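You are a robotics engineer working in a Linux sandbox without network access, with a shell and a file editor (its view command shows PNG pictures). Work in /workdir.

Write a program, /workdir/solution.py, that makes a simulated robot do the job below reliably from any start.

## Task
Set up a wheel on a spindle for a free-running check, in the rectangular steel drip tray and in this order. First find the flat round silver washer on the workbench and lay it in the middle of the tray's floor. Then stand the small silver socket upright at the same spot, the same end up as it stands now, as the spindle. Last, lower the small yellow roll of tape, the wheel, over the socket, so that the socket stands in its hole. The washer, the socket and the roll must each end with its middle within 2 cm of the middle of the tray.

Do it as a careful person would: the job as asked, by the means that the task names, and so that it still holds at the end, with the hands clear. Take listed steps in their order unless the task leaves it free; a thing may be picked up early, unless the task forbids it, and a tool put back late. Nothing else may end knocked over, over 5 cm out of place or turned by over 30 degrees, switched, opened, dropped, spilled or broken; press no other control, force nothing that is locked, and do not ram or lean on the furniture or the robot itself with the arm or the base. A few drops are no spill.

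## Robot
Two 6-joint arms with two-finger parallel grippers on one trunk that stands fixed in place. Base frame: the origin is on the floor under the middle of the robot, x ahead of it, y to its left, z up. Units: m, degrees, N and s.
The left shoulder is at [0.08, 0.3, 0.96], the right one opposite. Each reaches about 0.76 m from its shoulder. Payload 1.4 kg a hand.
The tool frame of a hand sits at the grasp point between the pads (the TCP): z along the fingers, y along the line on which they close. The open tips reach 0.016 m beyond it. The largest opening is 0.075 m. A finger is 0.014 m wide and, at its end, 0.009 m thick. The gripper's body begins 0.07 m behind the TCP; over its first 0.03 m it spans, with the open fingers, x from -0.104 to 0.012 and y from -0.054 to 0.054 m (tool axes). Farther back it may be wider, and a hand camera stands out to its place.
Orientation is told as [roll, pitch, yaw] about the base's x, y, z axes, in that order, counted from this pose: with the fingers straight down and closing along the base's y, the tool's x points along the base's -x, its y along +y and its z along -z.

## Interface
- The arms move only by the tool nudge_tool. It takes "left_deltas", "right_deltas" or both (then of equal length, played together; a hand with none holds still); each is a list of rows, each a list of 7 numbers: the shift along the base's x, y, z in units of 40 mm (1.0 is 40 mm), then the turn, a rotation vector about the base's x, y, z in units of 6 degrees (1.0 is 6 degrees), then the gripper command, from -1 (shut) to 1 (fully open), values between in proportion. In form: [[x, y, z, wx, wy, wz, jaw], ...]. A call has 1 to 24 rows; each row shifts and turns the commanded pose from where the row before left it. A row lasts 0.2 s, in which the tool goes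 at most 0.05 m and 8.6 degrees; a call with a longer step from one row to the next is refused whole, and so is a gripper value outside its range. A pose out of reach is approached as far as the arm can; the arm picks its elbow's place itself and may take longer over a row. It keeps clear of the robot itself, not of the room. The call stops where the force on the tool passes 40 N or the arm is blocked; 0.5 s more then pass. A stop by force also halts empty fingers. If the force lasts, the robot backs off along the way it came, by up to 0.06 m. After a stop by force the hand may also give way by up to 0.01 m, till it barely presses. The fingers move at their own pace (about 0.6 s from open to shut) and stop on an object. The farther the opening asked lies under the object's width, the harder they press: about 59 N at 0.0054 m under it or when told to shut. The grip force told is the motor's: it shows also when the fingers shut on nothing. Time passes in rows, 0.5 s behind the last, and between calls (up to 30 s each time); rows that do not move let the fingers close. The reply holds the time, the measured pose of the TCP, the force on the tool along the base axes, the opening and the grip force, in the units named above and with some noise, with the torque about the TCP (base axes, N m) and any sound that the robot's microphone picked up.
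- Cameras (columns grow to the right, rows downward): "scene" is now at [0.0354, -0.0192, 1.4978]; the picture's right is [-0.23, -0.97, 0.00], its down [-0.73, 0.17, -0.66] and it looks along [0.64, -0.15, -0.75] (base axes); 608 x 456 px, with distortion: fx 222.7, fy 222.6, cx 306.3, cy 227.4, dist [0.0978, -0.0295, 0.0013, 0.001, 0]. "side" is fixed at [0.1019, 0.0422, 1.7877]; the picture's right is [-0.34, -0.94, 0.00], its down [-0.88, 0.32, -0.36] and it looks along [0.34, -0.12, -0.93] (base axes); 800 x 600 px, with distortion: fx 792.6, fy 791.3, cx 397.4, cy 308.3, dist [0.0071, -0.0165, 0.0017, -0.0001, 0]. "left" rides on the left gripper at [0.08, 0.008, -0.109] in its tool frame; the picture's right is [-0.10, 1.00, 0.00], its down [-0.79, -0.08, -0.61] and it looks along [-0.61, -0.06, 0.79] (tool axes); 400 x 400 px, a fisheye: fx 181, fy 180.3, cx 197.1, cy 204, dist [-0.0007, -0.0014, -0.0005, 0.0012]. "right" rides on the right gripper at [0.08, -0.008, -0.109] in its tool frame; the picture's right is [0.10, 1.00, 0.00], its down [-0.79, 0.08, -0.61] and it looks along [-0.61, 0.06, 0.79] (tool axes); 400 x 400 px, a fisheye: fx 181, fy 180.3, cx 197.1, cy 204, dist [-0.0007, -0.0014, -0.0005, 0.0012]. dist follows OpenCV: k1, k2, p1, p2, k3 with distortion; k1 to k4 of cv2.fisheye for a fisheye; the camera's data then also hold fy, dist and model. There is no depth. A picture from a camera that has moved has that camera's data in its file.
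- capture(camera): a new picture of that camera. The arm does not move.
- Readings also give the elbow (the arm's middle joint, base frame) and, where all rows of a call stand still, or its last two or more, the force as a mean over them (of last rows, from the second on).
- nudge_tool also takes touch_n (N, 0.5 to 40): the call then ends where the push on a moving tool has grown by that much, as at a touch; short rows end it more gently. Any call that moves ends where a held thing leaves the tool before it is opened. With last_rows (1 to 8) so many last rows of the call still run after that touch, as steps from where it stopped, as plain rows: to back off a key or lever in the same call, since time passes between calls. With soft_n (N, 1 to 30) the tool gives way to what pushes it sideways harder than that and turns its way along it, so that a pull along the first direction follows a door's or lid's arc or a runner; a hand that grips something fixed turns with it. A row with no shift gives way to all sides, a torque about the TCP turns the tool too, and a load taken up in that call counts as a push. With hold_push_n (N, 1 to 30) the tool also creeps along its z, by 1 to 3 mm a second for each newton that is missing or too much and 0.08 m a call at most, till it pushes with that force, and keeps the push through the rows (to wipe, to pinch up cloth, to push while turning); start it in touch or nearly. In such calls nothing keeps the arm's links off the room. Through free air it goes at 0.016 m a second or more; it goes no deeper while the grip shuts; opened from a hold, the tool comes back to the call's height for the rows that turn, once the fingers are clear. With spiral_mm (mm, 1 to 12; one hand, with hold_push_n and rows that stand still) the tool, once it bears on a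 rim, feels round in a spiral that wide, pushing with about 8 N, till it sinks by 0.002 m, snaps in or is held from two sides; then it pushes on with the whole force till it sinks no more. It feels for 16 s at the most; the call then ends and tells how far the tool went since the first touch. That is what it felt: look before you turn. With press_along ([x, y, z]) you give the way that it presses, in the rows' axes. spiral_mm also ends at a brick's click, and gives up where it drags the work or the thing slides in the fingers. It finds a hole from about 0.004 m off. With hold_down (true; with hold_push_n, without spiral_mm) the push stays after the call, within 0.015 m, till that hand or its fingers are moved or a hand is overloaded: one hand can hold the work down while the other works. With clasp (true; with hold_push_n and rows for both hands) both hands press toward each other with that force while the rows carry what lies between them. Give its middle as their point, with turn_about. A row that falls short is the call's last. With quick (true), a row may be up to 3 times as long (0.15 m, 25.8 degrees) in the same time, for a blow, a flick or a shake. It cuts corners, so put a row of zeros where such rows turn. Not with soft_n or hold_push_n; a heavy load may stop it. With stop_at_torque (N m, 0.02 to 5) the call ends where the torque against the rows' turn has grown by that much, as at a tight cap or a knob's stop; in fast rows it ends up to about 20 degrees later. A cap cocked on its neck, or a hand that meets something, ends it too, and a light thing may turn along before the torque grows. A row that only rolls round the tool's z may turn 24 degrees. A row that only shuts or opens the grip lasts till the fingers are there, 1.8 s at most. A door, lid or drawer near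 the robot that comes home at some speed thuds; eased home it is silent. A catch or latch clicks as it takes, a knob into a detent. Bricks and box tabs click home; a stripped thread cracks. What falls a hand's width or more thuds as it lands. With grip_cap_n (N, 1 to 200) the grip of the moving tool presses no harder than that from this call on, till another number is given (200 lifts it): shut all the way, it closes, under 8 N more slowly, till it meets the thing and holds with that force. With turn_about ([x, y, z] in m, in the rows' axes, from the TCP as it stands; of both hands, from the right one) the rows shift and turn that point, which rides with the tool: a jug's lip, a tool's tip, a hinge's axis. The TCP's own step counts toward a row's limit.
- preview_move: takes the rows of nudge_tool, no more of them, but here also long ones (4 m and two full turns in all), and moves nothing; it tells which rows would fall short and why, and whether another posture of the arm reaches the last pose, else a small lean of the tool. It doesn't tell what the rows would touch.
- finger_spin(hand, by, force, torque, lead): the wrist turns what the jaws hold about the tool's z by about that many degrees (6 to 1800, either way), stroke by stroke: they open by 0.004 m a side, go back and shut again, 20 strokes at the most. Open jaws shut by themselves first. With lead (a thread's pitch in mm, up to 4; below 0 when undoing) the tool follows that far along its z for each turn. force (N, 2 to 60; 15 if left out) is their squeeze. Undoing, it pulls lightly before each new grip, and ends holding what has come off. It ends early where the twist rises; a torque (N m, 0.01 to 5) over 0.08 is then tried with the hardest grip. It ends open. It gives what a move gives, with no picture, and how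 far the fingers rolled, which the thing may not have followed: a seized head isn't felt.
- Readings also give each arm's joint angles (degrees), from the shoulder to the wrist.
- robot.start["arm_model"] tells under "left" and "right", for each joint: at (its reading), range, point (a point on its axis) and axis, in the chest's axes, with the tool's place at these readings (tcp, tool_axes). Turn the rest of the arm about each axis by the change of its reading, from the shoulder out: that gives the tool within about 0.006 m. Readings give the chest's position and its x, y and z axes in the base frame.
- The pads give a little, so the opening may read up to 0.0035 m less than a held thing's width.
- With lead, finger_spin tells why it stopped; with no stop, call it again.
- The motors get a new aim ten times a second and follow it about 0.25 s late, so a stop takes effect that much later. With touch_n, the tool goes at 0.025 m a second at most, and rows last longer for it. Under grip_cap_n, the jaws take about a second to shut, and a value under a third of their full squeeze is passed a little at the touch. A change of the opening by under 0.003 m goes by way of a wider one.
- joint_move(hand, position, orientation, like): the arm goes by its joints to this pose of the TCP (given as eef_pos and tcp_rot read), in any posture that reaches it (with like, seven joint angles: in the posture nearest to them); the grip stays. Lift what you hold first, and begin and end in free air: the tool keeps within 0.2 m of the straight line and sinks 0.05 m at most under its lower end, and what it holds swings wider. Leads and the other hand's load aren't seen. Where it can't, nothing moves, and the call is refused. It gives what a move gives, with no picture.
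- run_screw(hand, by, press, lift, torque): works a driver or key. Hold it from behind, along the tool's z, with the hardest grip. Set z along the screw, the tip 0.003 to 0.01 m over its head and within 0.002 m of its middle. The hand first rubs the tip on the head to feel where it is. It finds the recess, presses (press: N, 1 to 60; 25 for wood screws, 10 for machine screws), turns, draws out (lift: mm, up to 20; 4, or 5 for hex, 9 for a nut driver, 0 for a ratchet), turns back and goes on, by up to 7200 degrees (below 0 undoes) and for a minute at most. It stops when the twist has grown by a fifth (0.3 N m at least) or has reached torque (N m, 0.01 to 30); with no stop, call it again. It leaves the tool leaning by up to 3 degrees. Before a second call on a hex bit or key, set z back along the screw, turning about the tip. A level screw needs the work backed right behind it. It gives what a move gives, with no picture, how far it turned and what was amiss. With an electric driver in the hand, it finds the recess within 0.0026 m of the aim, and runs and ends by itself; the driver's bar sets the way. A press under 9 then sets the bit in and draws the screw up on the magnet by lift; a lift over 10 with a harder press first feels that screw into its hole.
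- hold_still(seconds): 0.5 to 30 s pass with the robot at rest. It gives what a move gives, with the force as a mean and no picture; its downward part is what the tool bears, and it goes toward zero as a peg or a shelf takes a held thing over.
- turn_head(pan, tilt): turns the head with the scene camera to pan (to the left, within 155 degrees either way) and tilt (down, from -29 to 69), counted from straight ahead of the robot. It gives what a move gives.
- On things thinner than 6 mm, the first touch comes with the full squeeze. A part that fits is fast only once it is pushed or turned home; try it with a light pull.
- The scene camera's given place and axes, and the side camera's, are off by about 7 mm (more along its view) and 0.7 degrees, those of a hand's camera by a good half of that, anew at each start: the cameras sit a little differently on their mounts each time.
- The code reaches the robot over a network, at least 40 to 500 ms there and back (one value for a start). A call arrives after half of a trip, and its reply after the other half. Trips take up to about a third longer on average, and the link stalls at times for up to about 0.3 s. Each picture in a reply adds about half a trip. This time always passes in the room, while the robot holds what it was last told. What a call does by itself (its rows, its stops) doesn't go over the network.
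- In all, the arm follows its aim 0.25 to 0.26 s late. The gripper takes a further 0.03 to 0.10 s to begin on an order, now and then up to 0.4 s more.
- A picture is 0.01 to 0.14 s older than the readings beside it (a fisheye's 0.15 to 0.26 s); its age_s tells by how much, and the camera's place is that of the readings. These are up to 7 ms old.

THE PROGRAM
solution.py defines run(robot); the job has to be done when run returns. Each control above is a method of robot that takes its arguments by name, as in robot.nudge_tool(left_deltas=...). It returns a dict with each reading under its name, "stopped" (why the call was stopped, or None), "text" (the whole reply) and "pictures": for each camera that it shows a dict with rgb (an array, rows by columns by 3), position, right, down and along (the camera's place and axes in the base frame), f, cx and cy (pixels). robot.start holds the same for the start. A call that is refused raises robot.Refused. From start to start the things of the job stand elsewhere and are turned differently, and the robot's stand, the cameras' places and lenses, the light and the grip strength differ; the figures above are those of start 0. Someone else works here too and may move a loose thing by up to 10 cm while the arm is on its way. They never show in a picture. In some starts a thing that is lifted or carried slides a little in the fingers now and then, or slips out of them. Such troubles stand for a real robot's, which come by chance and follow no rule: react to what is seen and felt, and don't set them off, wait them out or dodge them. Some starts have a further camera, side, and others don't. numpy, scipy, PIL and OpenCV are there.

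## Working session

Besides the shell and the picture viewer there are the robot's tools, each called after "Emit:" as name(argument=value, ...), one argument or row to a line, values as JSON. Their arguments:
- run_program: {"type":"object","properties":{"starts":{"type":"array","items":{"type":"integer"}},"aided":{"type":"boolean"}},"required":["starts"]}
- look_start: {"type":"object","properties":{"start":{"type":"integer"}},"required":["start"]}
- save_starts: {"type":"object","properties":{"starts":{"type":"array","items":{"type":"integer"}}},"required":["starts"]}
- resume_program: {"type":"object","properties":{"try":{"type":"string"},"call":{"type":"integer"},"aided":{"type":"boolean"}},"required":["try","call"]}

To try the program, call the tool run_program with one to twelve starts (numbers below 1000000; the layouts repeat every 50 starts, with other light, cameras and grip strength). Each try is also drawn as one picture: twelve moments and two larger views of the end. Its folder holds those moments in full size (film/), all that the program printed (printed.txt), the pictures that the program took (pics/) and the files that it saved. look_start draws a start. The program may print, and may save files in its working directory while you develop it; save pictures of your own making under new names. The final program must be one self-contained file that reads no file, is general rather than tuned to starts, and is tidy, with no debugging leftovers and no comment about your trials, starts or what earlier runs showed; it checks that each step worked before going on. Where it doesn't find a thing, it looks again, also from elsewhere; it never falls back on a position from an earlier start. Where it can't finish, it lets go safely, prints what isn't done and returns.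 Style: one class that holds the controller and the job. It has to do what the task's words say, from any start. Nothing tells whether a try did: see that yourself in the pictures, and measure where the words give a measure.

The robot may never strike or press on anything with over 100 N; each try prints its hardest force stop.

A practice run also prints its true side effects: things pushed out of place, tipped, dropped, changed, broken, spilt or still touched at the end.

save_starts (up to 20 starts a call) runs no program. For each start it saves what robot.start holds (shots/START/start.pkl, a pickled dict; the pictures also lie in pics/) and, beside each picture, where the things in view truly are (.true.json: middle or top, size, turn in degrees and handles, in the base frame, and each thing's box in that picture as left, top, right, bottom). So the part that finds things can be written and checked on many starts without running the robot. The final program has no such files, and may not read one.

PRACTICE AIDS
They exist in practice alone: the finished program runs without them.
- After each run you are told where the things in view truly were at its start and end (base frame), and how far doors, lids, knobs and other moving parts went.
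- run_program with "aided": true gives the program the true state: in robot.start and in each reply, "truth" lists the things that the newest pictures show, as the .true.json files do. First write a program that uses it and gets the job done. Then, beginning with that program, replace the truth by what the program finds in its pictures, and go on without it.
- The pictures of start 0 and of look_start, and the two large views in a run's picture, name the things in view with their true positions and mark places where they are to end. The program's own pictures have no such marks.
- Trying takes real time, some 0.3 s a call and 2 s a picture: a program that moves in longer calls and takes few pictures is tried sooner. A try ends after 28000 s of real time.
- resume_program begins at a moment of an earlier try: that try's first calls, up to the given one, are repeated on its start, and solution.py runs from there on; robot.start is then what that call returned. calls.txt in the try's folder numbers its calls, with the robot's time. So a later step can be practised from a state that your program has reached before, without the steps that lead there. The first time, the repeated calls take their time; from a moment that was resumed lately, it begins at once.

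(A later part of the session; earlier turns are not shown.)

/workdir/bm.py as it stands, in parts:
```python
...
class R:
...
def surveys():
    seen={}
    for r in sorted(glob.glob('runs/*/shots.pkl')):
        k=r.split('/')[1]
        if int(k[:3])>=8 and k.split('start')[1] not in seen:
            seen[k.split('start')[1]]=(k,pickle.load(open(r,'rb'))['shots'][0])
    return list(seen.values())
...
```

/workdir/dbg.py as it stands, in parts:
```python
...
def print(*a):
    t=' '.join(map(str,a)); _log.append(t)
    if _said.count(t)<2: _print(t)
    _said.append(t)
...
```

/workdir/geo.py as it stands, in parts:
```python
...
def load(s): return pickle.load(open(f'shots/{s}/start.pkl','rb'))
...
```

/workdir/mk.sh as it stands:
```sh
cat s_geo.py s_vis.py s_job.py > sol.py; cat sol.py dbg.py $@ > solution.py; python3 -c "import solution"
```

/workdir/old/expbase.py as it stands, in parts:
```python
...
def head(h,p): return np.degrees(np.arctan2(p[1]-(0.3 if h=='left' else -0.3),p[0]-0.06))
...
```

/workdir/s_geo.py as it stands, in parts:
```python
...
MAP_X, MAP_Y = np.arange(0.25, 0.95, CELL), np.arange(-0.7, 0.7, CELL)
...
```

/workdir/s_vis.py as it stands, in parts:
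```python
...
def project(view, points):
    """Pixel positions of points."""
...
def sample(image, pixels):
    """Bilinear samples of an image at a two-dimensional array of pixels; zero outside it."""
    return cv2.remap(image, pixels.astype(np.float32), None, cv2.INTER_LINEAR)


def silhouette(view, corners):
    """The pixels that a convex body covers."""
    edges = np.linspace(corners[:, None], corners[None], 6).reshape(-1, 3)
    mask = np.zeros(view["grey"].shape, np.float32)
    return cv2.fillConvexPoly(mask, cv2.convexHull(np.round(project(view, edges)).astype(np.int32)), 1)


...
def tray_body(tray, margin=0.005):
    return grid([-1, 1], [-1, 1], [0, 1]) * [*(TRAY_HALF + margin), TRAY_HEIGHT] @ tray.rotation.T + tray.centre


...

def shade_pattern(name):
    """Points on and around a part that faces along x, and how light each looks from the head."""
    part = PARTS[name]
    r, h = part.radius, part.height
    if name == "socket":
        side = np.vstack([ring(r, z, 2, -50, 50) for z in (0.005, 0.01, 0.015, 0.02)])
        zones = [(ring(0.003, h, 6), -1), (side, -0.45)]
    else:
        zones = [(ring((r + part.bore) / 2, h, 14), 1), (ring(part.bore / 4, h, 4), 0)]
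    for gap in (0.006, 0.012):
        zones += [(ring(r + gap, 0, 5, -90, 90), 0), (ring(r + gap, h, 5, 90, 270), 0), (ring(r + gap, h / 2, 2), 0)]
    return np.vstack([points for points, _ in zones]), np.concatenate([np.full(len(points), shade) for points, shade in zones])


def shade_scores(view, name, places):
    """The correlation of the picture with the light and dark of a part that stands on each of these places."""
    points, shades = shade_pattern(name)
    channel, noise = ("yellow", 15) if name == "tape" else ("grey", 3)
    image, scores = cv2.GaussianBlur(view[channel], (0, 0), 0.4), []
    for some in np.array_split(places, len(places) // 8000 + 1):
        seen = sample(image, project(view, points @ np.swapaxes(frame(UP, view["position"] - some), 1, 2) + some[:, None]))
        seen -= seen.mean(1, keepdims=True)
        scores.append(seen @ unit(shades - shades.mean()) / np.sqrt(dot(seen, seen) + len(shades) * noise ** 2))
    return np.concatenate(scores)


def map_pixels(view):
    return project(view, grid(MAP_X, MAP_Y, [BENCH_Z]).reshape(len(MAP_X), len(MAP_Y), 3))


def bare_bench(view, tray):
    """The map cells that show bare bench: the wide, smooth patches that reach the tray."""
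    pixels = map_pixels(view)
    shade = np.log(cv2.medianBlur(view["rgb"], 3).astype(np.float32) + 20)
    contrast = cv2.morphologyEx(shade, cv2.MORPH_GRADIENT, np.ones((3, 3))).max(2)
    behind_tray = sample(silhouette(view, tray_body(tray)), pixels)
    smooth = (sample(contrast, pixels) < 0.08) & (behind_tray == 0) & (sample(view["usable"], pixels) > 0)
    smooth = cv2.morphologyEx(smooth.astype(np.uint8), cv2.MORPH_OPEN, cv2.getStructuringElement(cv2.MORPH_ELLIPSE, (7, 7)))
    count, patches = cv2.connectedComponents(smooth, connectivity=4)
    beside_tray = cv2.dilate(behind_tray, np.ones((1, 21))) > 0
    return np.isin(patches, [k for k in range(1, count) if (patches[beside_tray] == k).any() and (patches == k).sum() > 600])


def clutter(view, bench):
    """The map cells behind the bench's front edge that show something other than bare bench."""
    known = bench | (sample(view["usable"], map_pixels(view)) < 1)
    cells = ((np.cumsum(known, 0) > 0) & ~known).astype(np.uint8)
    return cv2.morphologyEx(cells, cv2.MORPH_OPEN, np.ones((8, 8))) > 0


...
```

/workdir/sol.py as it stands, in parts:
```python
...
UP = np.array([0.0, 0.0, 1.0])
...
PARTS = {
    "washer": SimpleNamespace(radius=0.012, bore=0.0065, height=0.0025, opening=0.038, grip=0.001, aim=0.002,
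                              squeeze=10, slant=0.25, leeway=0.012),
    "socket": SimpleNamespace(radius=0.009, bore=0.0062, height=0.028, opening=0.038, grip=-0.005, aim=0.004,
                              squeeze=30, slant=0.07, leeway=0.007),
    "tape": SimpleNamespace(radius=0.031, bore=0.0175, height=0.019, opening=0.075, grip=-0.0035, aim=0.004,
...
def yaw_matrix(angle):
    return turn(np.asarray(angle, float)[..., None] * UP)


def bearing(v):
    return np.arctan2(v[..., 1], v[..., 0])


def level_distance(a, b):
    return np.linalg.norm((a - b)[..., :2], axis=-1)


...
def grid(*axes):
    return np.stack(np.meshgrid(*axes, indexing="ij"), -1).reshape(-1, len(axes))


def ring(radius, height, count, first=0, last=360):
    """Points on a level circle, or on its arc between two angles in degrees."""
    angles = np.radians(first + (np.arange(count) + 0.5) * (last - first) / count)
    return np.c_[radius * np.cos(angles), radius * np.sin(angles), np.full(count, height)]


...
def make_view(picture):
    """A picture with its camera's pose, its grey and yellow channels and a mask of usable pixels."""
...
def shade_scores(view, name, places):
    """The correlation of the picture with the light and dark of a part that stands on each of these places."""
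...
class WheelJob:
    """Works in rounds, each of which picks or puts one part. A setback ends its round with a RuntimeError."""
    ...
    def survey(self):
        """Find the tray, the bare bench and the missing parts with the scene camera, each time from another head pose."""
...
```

```bash
cd /workdir && cat > sc.py <<'E'
# cached surveys of all saved start pictures + run surveys -> sc.pkl
import json,glob,pickle,numpy as np,cv2,sys
from bm import *
def from_pic(pic):
    j=S.WheelJob.__new__(S.WheelJob); j.robot=R(pic); j.park=lambda h:None; j.parts={}; j.held=None
    j.ruled_out={n:[] for n in S.PARTS}; j.tray=None; j.surveys=0; j.survey(); j.scene=last['v']; return j
TN={'washer':'washer','socket':'socket','tape':'insulating tape'}
def truth_in(j,things):
    tr=[t for t in things if t['name']=='drip tray'][0]; a=np.radians(tr['yaw']); b=S.bearing(j.tray.rotation[:,0]); d=(b-a+np.pi/2)%np.pi-np.pi/2
    out={}
    for n in TN:
        t=[t for t in things if t['name']==TN[n]]
        if t: out[n]=S.yaw_matrix(d)@(np.array(t[0]['centre'])-[*tr.get('top',tr.get('centre'))[:2],.85])+j.tray.centre
    return out
if __name__=='__main__':
    D=[]
    for k in range(40):
        st=pickle.load(open(f'shots/{k}/start.pkl','rb')); th=json.load(open(f'shots/{k}/pics/000_scene.true.json'))['things']
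        try: j=from_pic(st['pictures']['scene'])
        except RuntimeError as e: print(k,e); continue
        v={a:j.scene[a] for a in j.scene if a not in('grey','yellow','usable')}
        D.append(dict(k=f's{k}',pic=st['pictures']['scene'],position=v['position'],axes=v['axes'],tray=j.tray,truth=truth_in(j,th)))
    for k,s in surveys():
        j=from_pic(s['pic'])
        D.append(dict(k=k,pic=s['pic'],position=j.scene['position'],axes=j.scene['axes'],tray=j.tray,truth=truth_in(j,s['truth']) if s['truth'] else {}))
    pickle.dump(D,open('sc.pkl','wb')); print(len(D))
E
time python3 sc.py
cat > t6.py <<'E'
import pickle,numpy as np,cv2,sol as S
from sol import ring,UP
D=pickle.load(open('sc.pkl','rb'))
def view(d): return dict(S.make_view(d['pic']),position=d['position'],axes=d['axes'])
def pat(gaps,dark=0,bore=0,n=5):
    def f(name):
        part=S.PARTS[name]; r,h=part.radius,part.height
        z=[(ring((r+part.bore)/2,h,14),1),(ring(part.bore/4,h,4),bore)]
        for g in gaps: z+=[(ring(r+g,0,n,-90,90),0),(ring(r+g,h,n,90,270),0),(ring(r+g,h/2,2),0)]
        if dark: z+=[(ring(r+0.001,0,8,-70,70),-dark)]
        return np.vstack([p for p,_ in z]),np.concatenate([np.full(len(p),s) for p,s in z])
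    return f
V={'old':pat((.006,.012)),'a':pat((.004,.008)),'b':pat((.003,.006)),'c':pat((.004,.008),.5),'d':pat((.002,.005),0),'e':pat((.005,),0),'f':pat((.003,),0),'g':pat((.002,.005),.3,-.2)}
res={k:[] for k in V}
for d in D:
    if 'washer' not in d['truth']: continue
    v=view(d); w=d['truth']['washer']
    places=S.grid(np.arange(.33,.7,.002),np.arange(-.55,.45,.002),[.85])
    dist=S.level_distance(places,w)
    for k,p in V.items():
        S.shade_pattern=p; sc=S.shade_scores(v,'washer',places)
        res[k].append((sc[dist<.015].max(),sc[dist>.03].max(),d['k']))
for k,r in res.items():
    a=np.array([x[:2] for x in r]); m=a[:,0]-a[:,1]; o=np.argsort(m)[:8]
    print(k,'true',np.sort(a[:,0])[:6].round(2),'false',np.sort(a[:,1])[[len(a)//2,-3,-1]].round(2),[(r[i][2],round(m[i],2)) for i in o])
E
time python3 t6.py
```

```text
53
old true [0.42 0.63 0.63 0.67 0.67 0.69] false [0.6  0.77 0.79] [('s38', np.float64(-0.29)), ('008_start15', np.float64(-0.11)), ('s15', np.float64(-0.02)), ('s23', np.float64(0.02)), ('s7', np.float64(0.04)), ('009_start5', np.float64(0.05)), ('s5', np.float64(0.07)), ('s19', np.float64(0.13))]
a true [0.42 0.66 0.66 0.69 0.71 0.74] false [0.58 0.72 0.78] [('s38', np.float64(-0.28)), ('008_start15', np.float64(-0.08)), ('s15', np.float64(0.02)), ('s23', np.float64(0.03)), ('s7', np.float64(0.09)), ('009_start5', np.float64(0.16)), ('s19', np.float64(0.16)), ('s27', np.float64(0.19))]
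b true [0.41 0.65 0.67 0.7  0.71 0.72] false [0.58 0.71 0.76] [('s38', np.float64(-0.26)), ('008_start15', np.float64(-0.06)), ('s15', np.float64(-0.02)), ('s23', np.float64(0.07)), ('s7', np.float64(0.12)), ('009_start5', np.float64(0.16)), ('s19', np.float64(0.19)), ('s14', np.float64(0.2))]
c true [0.29 0.67 0.7  0.71 0.73 0.78] false [0.59 0.7  0.74] [('s38', np.float64(-0.44)), ('008_start15', np.float64(-0.03)), ('s23', np.float64(-0.03)), ('s15', np.float64(0.1)), ('s19', np.float64(0.11)), ('s7', np.float64(0.15)), ('s27', np.float64(0.21)), ('s29', np.float64(0.22))]
d true [0.4  0.62 0.67 0.7  0.71 0.71] false [0.56 0.67 0.75] [('s38', np.float64(-0.25)), ('008_start15', np.float64(-0.04)), ('s15', np.float64(-0.0)), ('s23', np.float64(0.09)), ('s7', np.float64(0.14)), ('009_start5', np.float64(0.14)), ('s14', np.float64(0.18)), ('s19', np.float64(0.2))]
e true [0.43 0.73 0.73 0.74 0.75 0.81] false [0.61 0.78 0.82] [('s38', np.float64(-0.26)), ('008_start15', np.float64(-0.05)), ('s15', np.float64(0.02)), ('s7', np.float64(0.11)), ('s23', np.float64(0.13)), ('s14', np.float64(0.15)), ('s19', np.float64(0.16)), ('s13', np.float64(0.18))]
f true [0.41 0.72 0.73 0.74 0.78 0.78] false [0.6  0.72 0.81] [('s38', np.float64(-0.25)), ('008_start15', np.float64(0.01)), ('s15', np.float64(0.01)), ('s19', np.float64(0.13)), ('s7', np.float64(0.13)), ('s14', np.float64(0.15)), ('009_start5', np.float64(0.18)), ('s23', np.float64(0.22))]
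g true [0.3  0.65 0.68 0.71 0.76 0.76] false [0.56 0.71 0.74] [('s38', np.float64(-0.36)), ('008_start15', np.float64(-0.04)), ('s15', np.float64(0.02)), ('s23', np.float64(0.05)), ('s19', np.float64(0.16)), ('s7', np.float64(0.2)), ('s14', np.float64(0.24)), ('009_start5', np.float64(0.26))]
real	2m30.585s
user	2m14.816s
sys	0m19.942s

real	6m15.340s
user	4m41.683s
sys	1m44.311s
```

```bash
cd /workdir && cat > t7.py <<'E'
import pickle,numpy as np,cv2,sol as S
D=pickle.load(open('sc.pkl','rb'))
def view(d): return dict(S.make_view(d['pic']),position=d['position'],axes=d['axes'])
ims=[]
for d in D:
    if 'washer' not in d['truth']: print(d['k'],'no washer'); continue
    v=view(d); p=S.project(v,d['truth']['washer'])
    im=cv2.resize(cv2.getRectSubPix(d['pic']['rgb'],(30,30),(float(p[0]),float(p[1]))),(150,150),interpolation=cv2.INTER_CUBIC)
    cv2.putText(im,d['k'],(3,14),0,0.45,(255,0,0),1); ims.append(im)
while len(ims)%10: ims.append(ims[0]*0)
cv2.imwrite('v/a.png',np.vstack([np.hstack(ims[i:i+10]) for i in range(0,len(ims),10)])[...,::-1])
E
python3 t7.py
```

```text
(no output)
```

View /workdir/v/a.png

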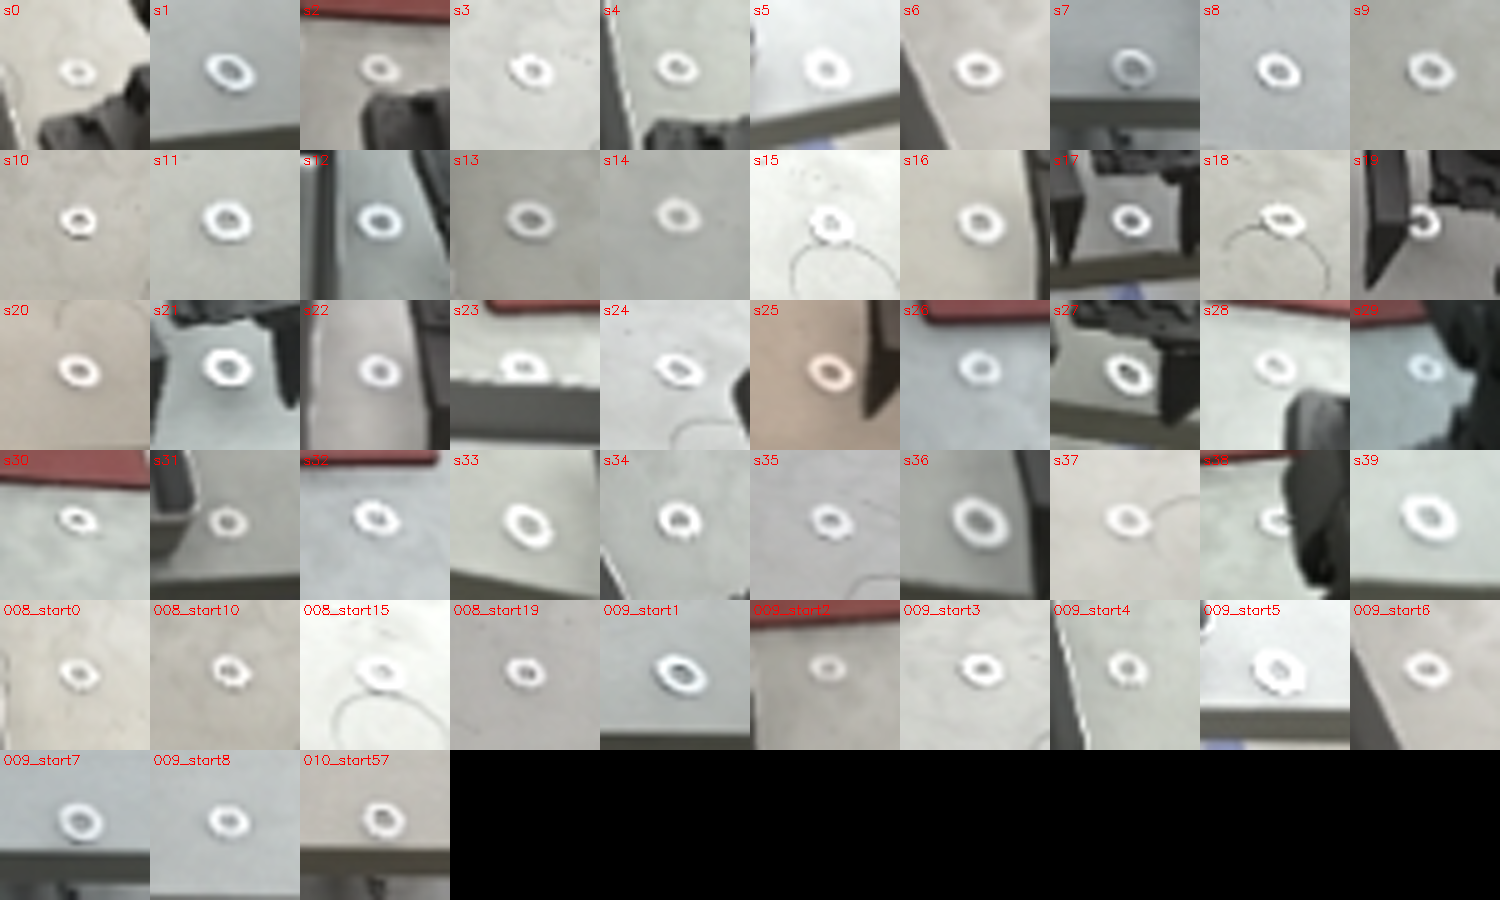

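```bash
cd /workdir && python3 - <<'E'
s=open('s_vis.py').read()
old=s[s.index("def shade_pattern"):s.index("def shade_scores")]
new='''def shade_pattern(name):
    """Points on and around a part that faces along x, and how light each looks from the head."""
    part = PARTS[name]
    r, h = part.radius, part.height
    if name == "socket":
        side = np.vstack([ring(r, z, 2, -50, 50) for z in (0.005, 0.01, 0.015, 0.02)])
        zones = [(ring(0.003, h, 6), -1), (side, -0.45)]
    else:
        zones = [(ring((r + part.bore) / 2, h, 14), 1), (ring(part.bore / 4, h, 4), -0.1)]
    for gap in (0.002, 0.005) if name == "washer" else (0.006, 0.012):
        zones += [(ring(r + gap, 0, 5, -90, 90), -0.2 * (gap < 0.003)), (ring(r + gap, h, 5, 90, 270), 0), (ring(r + gap, h / 2, 2), 0)]
    return np.vstack([points for points, _ in zones]), np.concatenate([np.full(len(points), shade) for points, shade in zones])


'''
s=s.replace(old,new).replace('("yellow", 15) if name == "tape" else ("grey", 3)','("yellow", 15) if name == "tape" else ("grey", 2)')
old=s[s.index("def bare_bench"):s.index("def clutter")]
new='''def wide_patches(cells, anchor):
    """Those of the cells that form wide patches which reach the anchor."""
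    cells = cv2.morphologyEx(cells.astype(np.uint8), cv2.MORPH_OPEN, cv2.getStructuringElement(cv2.MORPH_ELLIPSE, (7, 7)))
    count, patches = cv2.connectedComponents(cells, connectivity=4)
    return np.isin(patches, [k for k in range(1, count) if (patches[anchor] == k).any() and (patches == k).sum() > 600])


def bare_bench(view, tray):
    """The map cells that show bare bench: smooth, of the colour that prevails and joined to the tray."""
    pixels = map_pixels(view)
    shade = np.log(cv2.medianBlur(view["rgb"], 3).astype(np.float32) + 20)
    contrast = cv2.morphologyEx(shade, cv2.MORPH_GRADIENT, np.ones((3, 3))).max(2)
    behind_tray = sample(silhouette(view, tray_body(tray)), pixels)
    beside_tray = cv2.dilate(behind_tray, np.ones((1, 21))) > 0
    smooth = wide_patches((sample(contrast, pixels) < 0.08) & (behind_tray == 0) & (sample(view["usable"], pixels) > 0), beside_tray)
    x, y = np.meshgrid(MAP_X, MAP_Y, indexing="ij")
    terms, colours, plain = np.dstack([x ** 0, x, y, y * y]), sample(shade, pixels), smooth
    for tolerance in (0.4, 0.25, 0.15, 0.12):
        plain = smooth & (np.abs(colours - terms @ np.linalg.lstsq(terms[plain], colours[plain], rcond=None)[0]).max(2) < tolerance)
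    return wide_patches(plain, beside_tray)


'''
s=s.replace(old,new)
open('s_vis.py','w').write(s)
E
sh mk.sh; time python3 bm.py 0 12
```

```text
real	0m44.272s
user	0m39.221s
sys	0m6.310s
```

View /workdir/v/a.png

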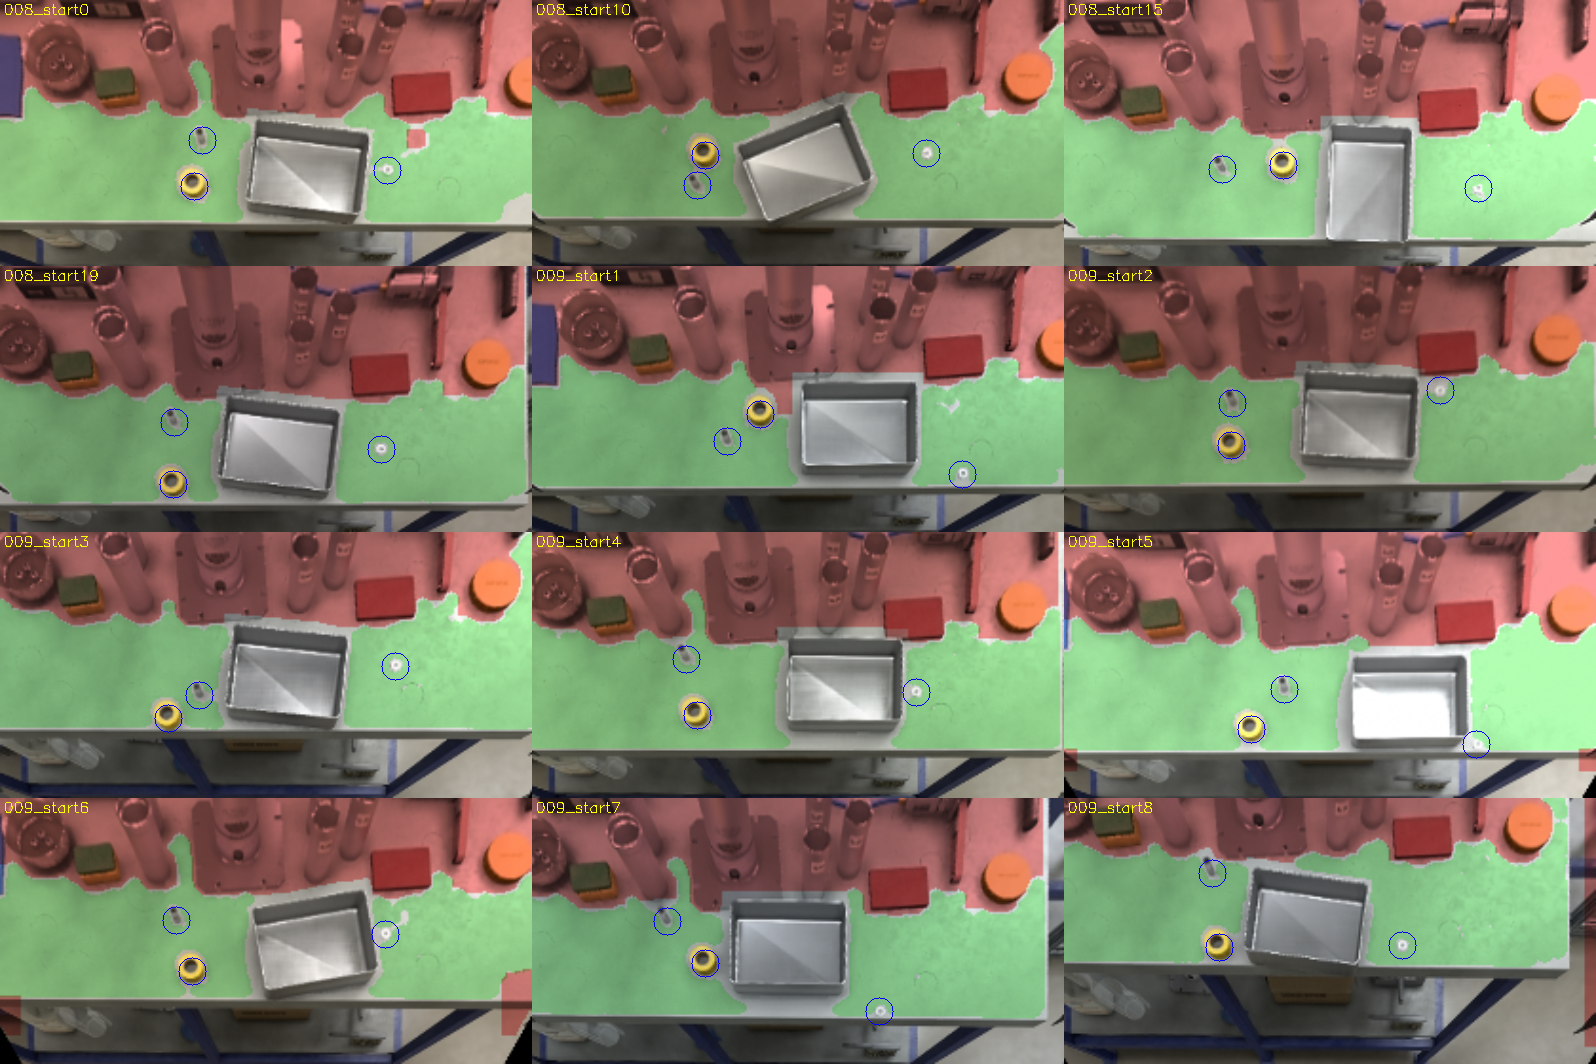

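Emit:
run_program(
  starts=[2,4,5,6],
  aided=true,
)

```text
start 2: the program ran to its end; ended at 476 s after 245 calls; force stops 0; side effects: none; picture: runs/013_start2/film.png
truly, at the start (base frame, m): washer middle [0.6, -0.287, 0.851], turned -121.0 degrees; drip tray top [0.501, -0.073, 0.854], turned 87.0 degrees; socket middle [0.574, 0.247, 0.864], turned 62.0 degrees; insulating tape middle [0.464, 0.253, 0.859], turned -93.0 degrees; drip tray middle [0.501, -0.073, 0.875], turned 87.0 degrees; filter bowl middle [0.69, 0.325, 0.91], turned -90.0 degrees; scouring pad middle [0.695, -0.305, 0.855]; sponge middle [0.69, 0.47, 0.866]; metal sleeve middle [0.69, -0.085, 0.905], turned -78.0 degrees; metal sleeve middle [0.75, -0.175, 0.905], turned -88.0 degrees; filter bowl middle [0.8, 0.34, 0.91], turned -90.0 degrees; filter housing middle [0.755, 0.115, 0.995], turned -86.0 degrees; dust cap middle [0.72, -0.58, 0.858], turned -90.0 degrees
truly, at the end (base frame, m): washer middle [0.499, -0.073, 0.855], turned -105.0 degrees; drip tray top [0.501, -0.073, 0.854], turned 87.0 degrees; socket middle [0.502, -0.074, 0.871], turned 60.0 degrees; insulating tape middle [0.441, -0.437, 0.859], turned -157.0 degrees
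truly, parts that move: sander trigger turns from 0 (shut) to 6 (open) degrees: -0 at the start, -0 to -0 on the way, -0 at the end; tare key slides from 0 (shut) to 2 (open) mm: -0 at the start, -0 to -0 on the way, -0 at the end
Setback: the washer is no longer where it was.
Setback: the right arm stopped in row 3 (right hand): the held thing left the tool; the commanded pose is now the measured one.
Setback: there is no way to move the socket from where it seems to be.
Setback: the socket is not where it was expected.
Setback: there is no way to move the socket from where it seems to be.
Not done. Not in place: socket, tape.

start 4: the program ran to its end; ended at 355 s after 164 calls; force stops 0; side effects: socket tipped; picture: runs/013_start4/film.png
truly, at the start (base frame, m): washer middle [0.51, -0.314, 0.851], turned -176.0 degrees; drip tray top [0.506, -0.12, 0.854], turned 90.0 degrees; socket middle [0.599, 0.285, 0.864], turned 64.0 degrees; insulating tape middle [0.452, 0.258, 0.859], turned -27.0 degrees; drip tray middle [0.506, -0.12, 0.875], turned 90.0 degrees; filter bowl middle [0.69, 0.325, 0.91], turned -90.0 degrees; sponge middle [0.69, 0.47, 0.866]; scouring pad middle [0.695, -0.305, 0.855]; filter bowl middle [0.8, 0.34, 0.91], turned -90.0 degrees; filter housing middle [0.755, 0.115, 0.995], turned -86.0 degrees; metal sleeve middle [0.69, -0.085, 0.905], turned -78.0 degrees
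truly, at the end (base frame, m): washer middle [0.534, -0.064, 0.855], turned 173.0 degrees; drip tray top [0.506, -0.12, 0.854], turned 90.0 degrees; socket middle [0.474, -0.116, 0.862], turned 85.0 degrees; insulating tape middle [0.452, 0.258, 0.859], turned -27.0 degrees
truly, parts that move: sander trigger turns from 0 (shut) to 6 (open) degrees: -0 at the start, -0 to -0 on the way, -0 at the end; tare key slides from 0 (shut) to 2 (open) mm: -0 at the start, -0 to -0 on the way, -0 at the end
Setback: the socket did not come down on its place.
Setback: the socket did not come down on its place.
Setback: the socket is no longer where it was.
Setback: the socket is no longer where it was.
Not done. Not in place: socket, tape.

start 5: the program ran to its end; ended at 495 s after 323 calls; force stops 0; side effects: none; picture: runs/013_start5/film.png
truly, at the start (base frame, m): washer middle [0.38, -0.388, 0.851], turned -68.0 degrees; drip tray top [0.469, -0.197, 0.854], turned 91.0 degrees; socket middle [0.525, 0.116, 0.864], turned 41.0 degrees; insulating tape middle [0.42, 0.202, 0.859], turned -89.0 degrees; filter bowl middle [0.69, 0.275, 0.91], turned -90.0 degrees; sponge middle [0.69, 0.42, 0.866]; filter bowl middle [0.8, 0.29, 0.91], turned -90.0 degrees; drip tray middle [0.469, -0.197, 0.875], turned 91.0 degrees; filter housing middle [0.755, 0.065, 0.995], turned -86.0 degrees; dust cap middle [0.72, -0.63, 0.858], turned -90.0 degrees; steel parts dish middle [0.75, 0.56, 0.871], turned -90.0 degrees
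truly, at the end (base frame, m): washer middle [0.462, -0.199, 0.855], turned -64.0 degrees; drip tray top [0.469, -0.197, 0.854], turned 91.0 degrees; socket middle [0.44, -0.203, 0.869], turned 4.0 degrees; insulating tape middle [0.42, 0.202, 0.859], turned -89.0 degrees; drip tray middle [0.469, -0.197, 0.875], turned 91.0 degrees
truly, parts that move: sander trigger turns from 0 (shut) to 6 (open) degrees: -0 at the start, -0 to -0 on the way, -0 at the end
Setback: the washer keeps coming down off its place.
Setback: the right arm stopped in row 3 (right hand): the held thing left the tool; the commanded pose is now the measured one.
Setback: the socket is no longer where it was.
Setback: the socket is no longer where it was.
Setback: there is no way to move the socket from where it seems to be.
Setback: there is no way to move the socket from where it seems to be.
Setback: the left hand did not get where it was sent.
Setback: the left hand did not get where it was sent.
Not done. Not in place: socket, tape.

start 6: the program ran to its end; ended at 284 s after 200 calls; force stops 0; side effects: none; picture: runs/013_start6/film.png
truly, at the start (base frame, m): washer middle [0.582, -0.318, 0.851], turned -159.0 degrees; drip tray top [0.528, -0.125, 0.854], turned 100.0 degrees; socket middle [0.616, 0.225, 0.864], turned -76.0 degrees; insulating tape middle [0.484, 0.185, 0.859], turned -117.0 degrees; drip tray middle [0.528, -0.125, 0.875], turned 100.0 degrees; filter bowl middle [0.74, 0.275, 0.91], turned -90.0 degrees; sponge middle [0.74, 0.42, 0.866]; scouring pad middle [0.745, -0.355, 0.855]
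truly, at the end (base frame, m): washer middle [0.534, -0.126, 0.855], turned -151.0 degrees; drip tray top [0.528, -0.125, 0.854], turned 100.0 degrees; socket middle [0.527, -0.127, 0.871], turned -99.0 degrees; insulating tape middle [0.532, -0.126, 0.863], turned -154.0 degrees
truly, parts that move: sander trigger turns from 0 (shut) to 6 (open) degrees: -0 at the start, -0 to -0 on the way, -0 at the end; tare key slides from 0 (shut) to 2 (open) mm: -0 at the start, -0 to -0 on the way, -0 at the end
Setback: the socket did not come down on its place.
Setback: the socket did not come down on its place.
Setback: the socket keeps coming down off its place.
The wheel is on its spindle.
```

```bash
cd /workdir && cut -c1-150 runs/013_start4/log.txt | head -90
```

```text
[  6] survey tray [ 521.0 -116.3  850.0] 89.5
[  6]     tape [ 469.0  265.0  859.5] err [-1.3  2.8  0.5] tilt 0
[  6]     socket [ 616.0  292.0  864.0] err [-1.6  4.1  0.0] tilt 0
[  6]     washer [ 529.0 -311.0  851.2] err [ 5.8 -0.7  0.2] tilt 0
[  6] route washer right cost 0.8 head/lean 19/28 22/24 tray
[  9] #1 r [ 504.6 -117.2  974.1] b [ 10.6   8.9   7.8] tw [-1.1 -4.9  4.9] w 74.8 tray 0.88 0.86 
[  9] route washer right cost 1.0 head/lean 19/32 12/32 tray
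[ 12] #2 r [ 524.3 -319.8  948.5] b [ 11.2   2.2   8.3] tw [ 0.3 -5.2  4.0] w 37.8 tray 0.79 0.82 
[ 12]     washer r0.04 q 0.61  [ 524.5 -308.9  851.3]  err [ 1.3  1.4  0.3] tilt 0
[ 14] #3 r [ 518.7 -313.6  886.4] b [ 12.0   0.7   8.7] tw [ 1.0 -5.4  3.9] w 37.8 tray 0.68 0.54 
[ 14]     washer r0.012 q 0.61  [ 524.4 -311.0  851.8]  err [ 1.2 -0.7  0.8] tilt 0
[ 21]   sink True at [-1.3 -0.2 -0.2] short [-3.7  1.0  3.1  2.9  2.7]
[ 22] #4 r [ 518.8 -312.6  867.3] b [ 12.0   0.7   8.5] tw [ 1.0 -5.4  3.9] w 38.1  TOUCH -0.2
[ 22]     washer r0.012 q 0.64  [ 524.7 -312.3  851.3]  err [ 1.5 -2.0  0.3] tilt 0
[ 23]   shut: w 22.5 F 12.6
[ 25] #5 r [ 524.5 -311.9  940.4] b [ 10.2   2.2   9.3] tw [ 0.6 -5.3  4.0] w 22.5 tray 0.73 0.83 
[ 25]     held q 0.57 off [  3.9  20.1] err [ 6.3  1.8 -2.6] tilt 1
[ 25] route washer right cost 0.3 head/lean - 12/32 tray
[ 27] #6 r [ 515.8 -108.8  953.4] b [ 9.7  9.9  9.4] tw [-1.5 -4.5  5.1] w 22.5 tray 0.89 0.78 
[ 27]     held q 0.50 off [  2.5  21.4] err [ 6.3  3.2 -2.2] tilt 4
[ 29] #7 r [ 513.5 -118.9  890.7] b [ 11.7   8.4   8.1] tw [-1.3 -4.6  5.4] w 22.5 tray 0.81 0.70 
[ 29]     held q 0.36 off [  2.5  21.4] err [ 8.6  1.2 -2.7] tilt 1
[ 36]   sink True at [ 2.8 -0.1 -3.3] short [-3.4 -1.8  1.4  1.7  2.9  2.8]
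[ 37] #8 r [ 514.8 -118.2  871.4] b [ 11.7   8.4   8.1] tw [-1.3 -4.6  5.4] w 22.5  
[ 37]     held q 0.60 off [  2.8  21.3] err [ 7.8 -0.1 -3.0] tilt 0
[ 40] #9 r [ 505.3 -115.3  939.7] b [  9.5  10.6   8.7] tw [-1.5 -4.6  5.2] w 37.3 tray 0.89 0.82 
[ 40]     washer r0.015 q 0.74  [ 516.4 -116.0  855.3]  err [ 0.5  1.3  0.3] tilt 0
[ 40] route socket left cost 6.1 head/lean -21/48 -22/48 tray
[ 43] #10 l [435.4  -9.7 971.4] b [16.0 11.8 -4.5] tw [ 0.1  0.6  1.8] w 75.0 tray 0.89 0.83 
[ 43] route socket left cost 5.9 head/lean -21/48 -22/48 tray
[ 46] #11 l [ 607.0  296.9  946.8] b [16.0 11.8 -4.5] tw [ 0.1  0.6  1.8] w 37.8 tray 0.59 0.55 
[ 46]     socket r0.04 q 0.76  [ 615.8  298.1  863.2]  err [-1.8 10.2 -0.8] tilt 0
[ 50] #12 l [ 607.6  301.4  904.7] b [16.0 11.8 -4.5] tw [ 0.1  0.6  1.8] w 37.8  
[ 50]     socket r0.012 q 0.69  [ 615.9  297.0  862.6]  err [-1.7  9.1 -1.4] tilt 0
[ 55]   sink False at [ 0.1 -0.2 -1.0] short [ 0.9 -2.4 -1.6 -1.6  0.0]
[ 56] #13 l [ 608.1  299.8  869.7] b [16.0 11.8 -4.5] tw [ 0.1  0.6  1.8] w 37.8  
[ 56]     socket r0.012 q 0.53 0.46  [ 611.9  295.6  861.8]  err [-5.7  7.7 -2.2] tilt 0
[ 57]   shut: w 18.2 F 29.6
[ 59] #14 l [ 606.6  300.0  943.3] b [16.0 11.8 -4.5] tw [ 0.1  0.6  1.8] w 18.2 tray 0.57 0.53 
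[ 59]     held q 0.37 off [ 2.5  9.0] err [-6.4  7.4 -2.7] tilt 1
[ 59] route socket left cost 3.9 head/lean - -22/48 tray
[ 61] #15 l [ 512.7 -112.9  948.1] b [17.0 11.7 -8.6] tw [ 0.1  1.1  3.1] w 16.2 tray 0.90 0.81 
[ 61]     held q 0.55 off [-7.8  4.1] err [-1.7  1.1 11.1] tilt 1
[ 61]     washer r0.015 q 0.38  [ 513.8 -114.5  854.7]  err [-2.1  2.7 -0.3] tilt 0
[ 64] #16 l [ 504.7 -110.7  881.2] b [17.0 11.7 -8.6] tw [ 0.1  1.1  3.1] w 16.2  
[ 64]     held q 0.33 off [-7.8  4.1] err [-1.7 -0.6 10.3] tilt 1
[ 68]   sink True at [ 1.0 -1.0 10.4] short [ 5.1  4.1  4.8]
Setback: the socket did not come down on its place.
[ 68] route socket left cost 3.1 head/lean - -22/48 tray
[ 70] #17 l [ 507.9 -112.0  943.7] b [16.8 11.9 -9.6] tw [ 0.1  1.2  3.1] w 16.2 tray 0.87 0.86 
[ 70]     held q 0.50 off [-12.9   7.4] err [ 4.0 -1.1 12.1] tilt 0
[ 70]     washer r0.015 q 0.42  [ 513.3 -115.6  854.8]  err [-4.6  2.6 -0.2] tilt 0
[ 73] #18 l [ 500.7 -110.8  885.0] b [16.8 11.9 -9.6] tw [ 0.1  1.2  3.1] w 16.2  
[ 73]     held q 0.36 off [-12.9   7.4] err [ 4.7 -1.0 13.7] tilt 1
[ 78]   sink True at [ 0.2 -0.3 12.9] short [ 3.5  6.4  6.4  6.1]
Setback: the socket did not come down on its place.
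[ 78] route socket left cost 3.1 head/lean - -23/48 tray
[ 81] #19 l [ 499.2 -110.6  946.7] b [ 16.4  11.7 -10.0] tw [-0.1  1.2  3.2] w 16.2 tray 0.88 0.89 
[ 81]     held q 0.54 off [-14.1  13.7] err [ 8.4 -3.0 11.1] tilt 1
[ 81]     washer r0.015 q 0.51  [ 517.7 -118.4  855.9]  err [-0.2  0.9  0.9] tilt 0
[ 84] #20 l [ 499.4 -111.1  885.0] b [ 16.4  11.7 -10.0] tw [-0.1  1.2  3.2] w 16.2  
[ 84]     held q 0.49 off [-14.5  16.3] err [11.6 -4.3  9.0] tilt 1
[ 90]   sink True at [ 1.8 -1.5  8.3] short [ 1.2  4.0  4.1  3.8  3.6]
[ 91] #21 l [ 499.4 -111.5  878.9] b [ 16.4  11.7 -10.0] tw [-0.1  1.2  3.2] w 16.2  
[ 91]     held q 0.16 off [-14.5  16.3] err [10.6 -4.7  9.0] tilt 1
[ 94] #22 l [ 495.5 -106.4  946.5] b [15.6 10.9 -9.0] tw [ 0.1  1.2  3.2] w 38.4 tray 0.93 0.89 
[ 94]     socket r0.015 q 0.25 0.33 0.32 0.51  [ 489.4 -111.6  863.2] LYING 173 err [ 0.4  0.4  1.2] tilt 90
[ 94] route socket right cost 34.1 head/lean -7/52 -113/-28 RELAY [ 420.0 -450.0  864.0]
[101] #23 r [ 481.7 -107.3  952.1] b [  7.9  12.6  11.4] tw [-2.1 -3.0  6.6] w 37.3 tray 0.91 0.97 
[101]     socket r0.04 q 0.39 0.52  [ 492.0 -111.2  863.0] LYING 172 err [ 3.1  0.8  1.0] tilt 90
[104] #24 r [ 483.6 -110.4  899.2] b [  7.9  12.6  11.4] tw [-2.1 -3.0  6.6] w 37.3  
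[104]     socket r0.012 q 0.04 0.07 0.13 0.26 NONE [ 492.0 -111.2  863.0] LYING 172 err [ 3.1  0.8  1.0] tilt 90
Setback: the socket is no longer where it was.
[104] route socket right cost 33.4 head/lean -8/52 67/-28 RELAY [ 420.0 -450.0  864.0]
[107] #25 r [ 484.7 -109.9  945.1] b [  7.9  12.8  11.1] tw [-2.0 -3.1  6.7] w 37.3 tray 0.90 0.94 
[107]     socket r0.04 q 0.38 0.40  [ 500.6 -112.0  863.1] LYING -6 err [ 11.6   0.0   1.1] tilt 90
[107] route socket right cost 58.9 head/lean -6/28 62/28 RELAY [ 420.0 -420.0  864.0]
[110] #26 r [ 499.0 -110.5  946.2] b [  9.6  13.2   6.9] tw [-2.6 -3.6  5.8] w 37.3 tray 0.89 0.91 
[110]     socket r0.04 q 0.43 0.61  [ 488.0 -111.2  863.0] LYING 175 err [-1.0  0.8  1.0] tilt 90
[110] route socket right cost 34.6 head/lean -5/52 67/-28 RELAY [ 420.0 -450.0  864.0]
[113] #27 r [ 478.6 -111.0  951.8] b [  7.7  11.2  11.5] tw [-2.3 -3.1  6.7] w 37.3 tray 0.90 0.97 
[113]     socket r0.04 q 0.38 0.52  [ 489.4 -112.0  863.1] LYING 174 err [ 0.4 -0.0  1.1] tilt 90
[115] #28 r [ 477.8 -110.6  897.3] b [  7.7  11.2  11.5] tw [-2.3 -3.1  6.7] w 37.3  
[115]     socket r0.012 q 0.03 0.06 0.14 0.28 NONE [ 489.4 -112.0  863.1] LYING 174 err [ 0.4 -0.0  1.1] tilt 90
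Setback: the socket is no longer where it was.
[115] route socket right cost 33.8 head/lean -6/52 67/-28 RELAY [ 420.0 -450.0  864.0]
[118] #29 r [ 480.8 -108.1  946.3] b [  7.6  12.6  11.2] tw [-2.2 -3.1  6.7] w 37.3 tray 0.90 0.95 
[118]     socket r0.04 q 0.30 0.39  [ 502.6 -112.7  863.0] LYING -6 err [13.6 -0.7  1.0] tilt 90
[118] route socket right cost 58.9 head/lean -6/28 62/28 RELAY [ 420.0 -420.0  864.0]
[121] #30 r [ 503.4 -114.0  942.9] b [  9.8  12.7   6.6] tw [-2.6 -3.6  5.8] w 37.3 tray 0.88 0.88 
```

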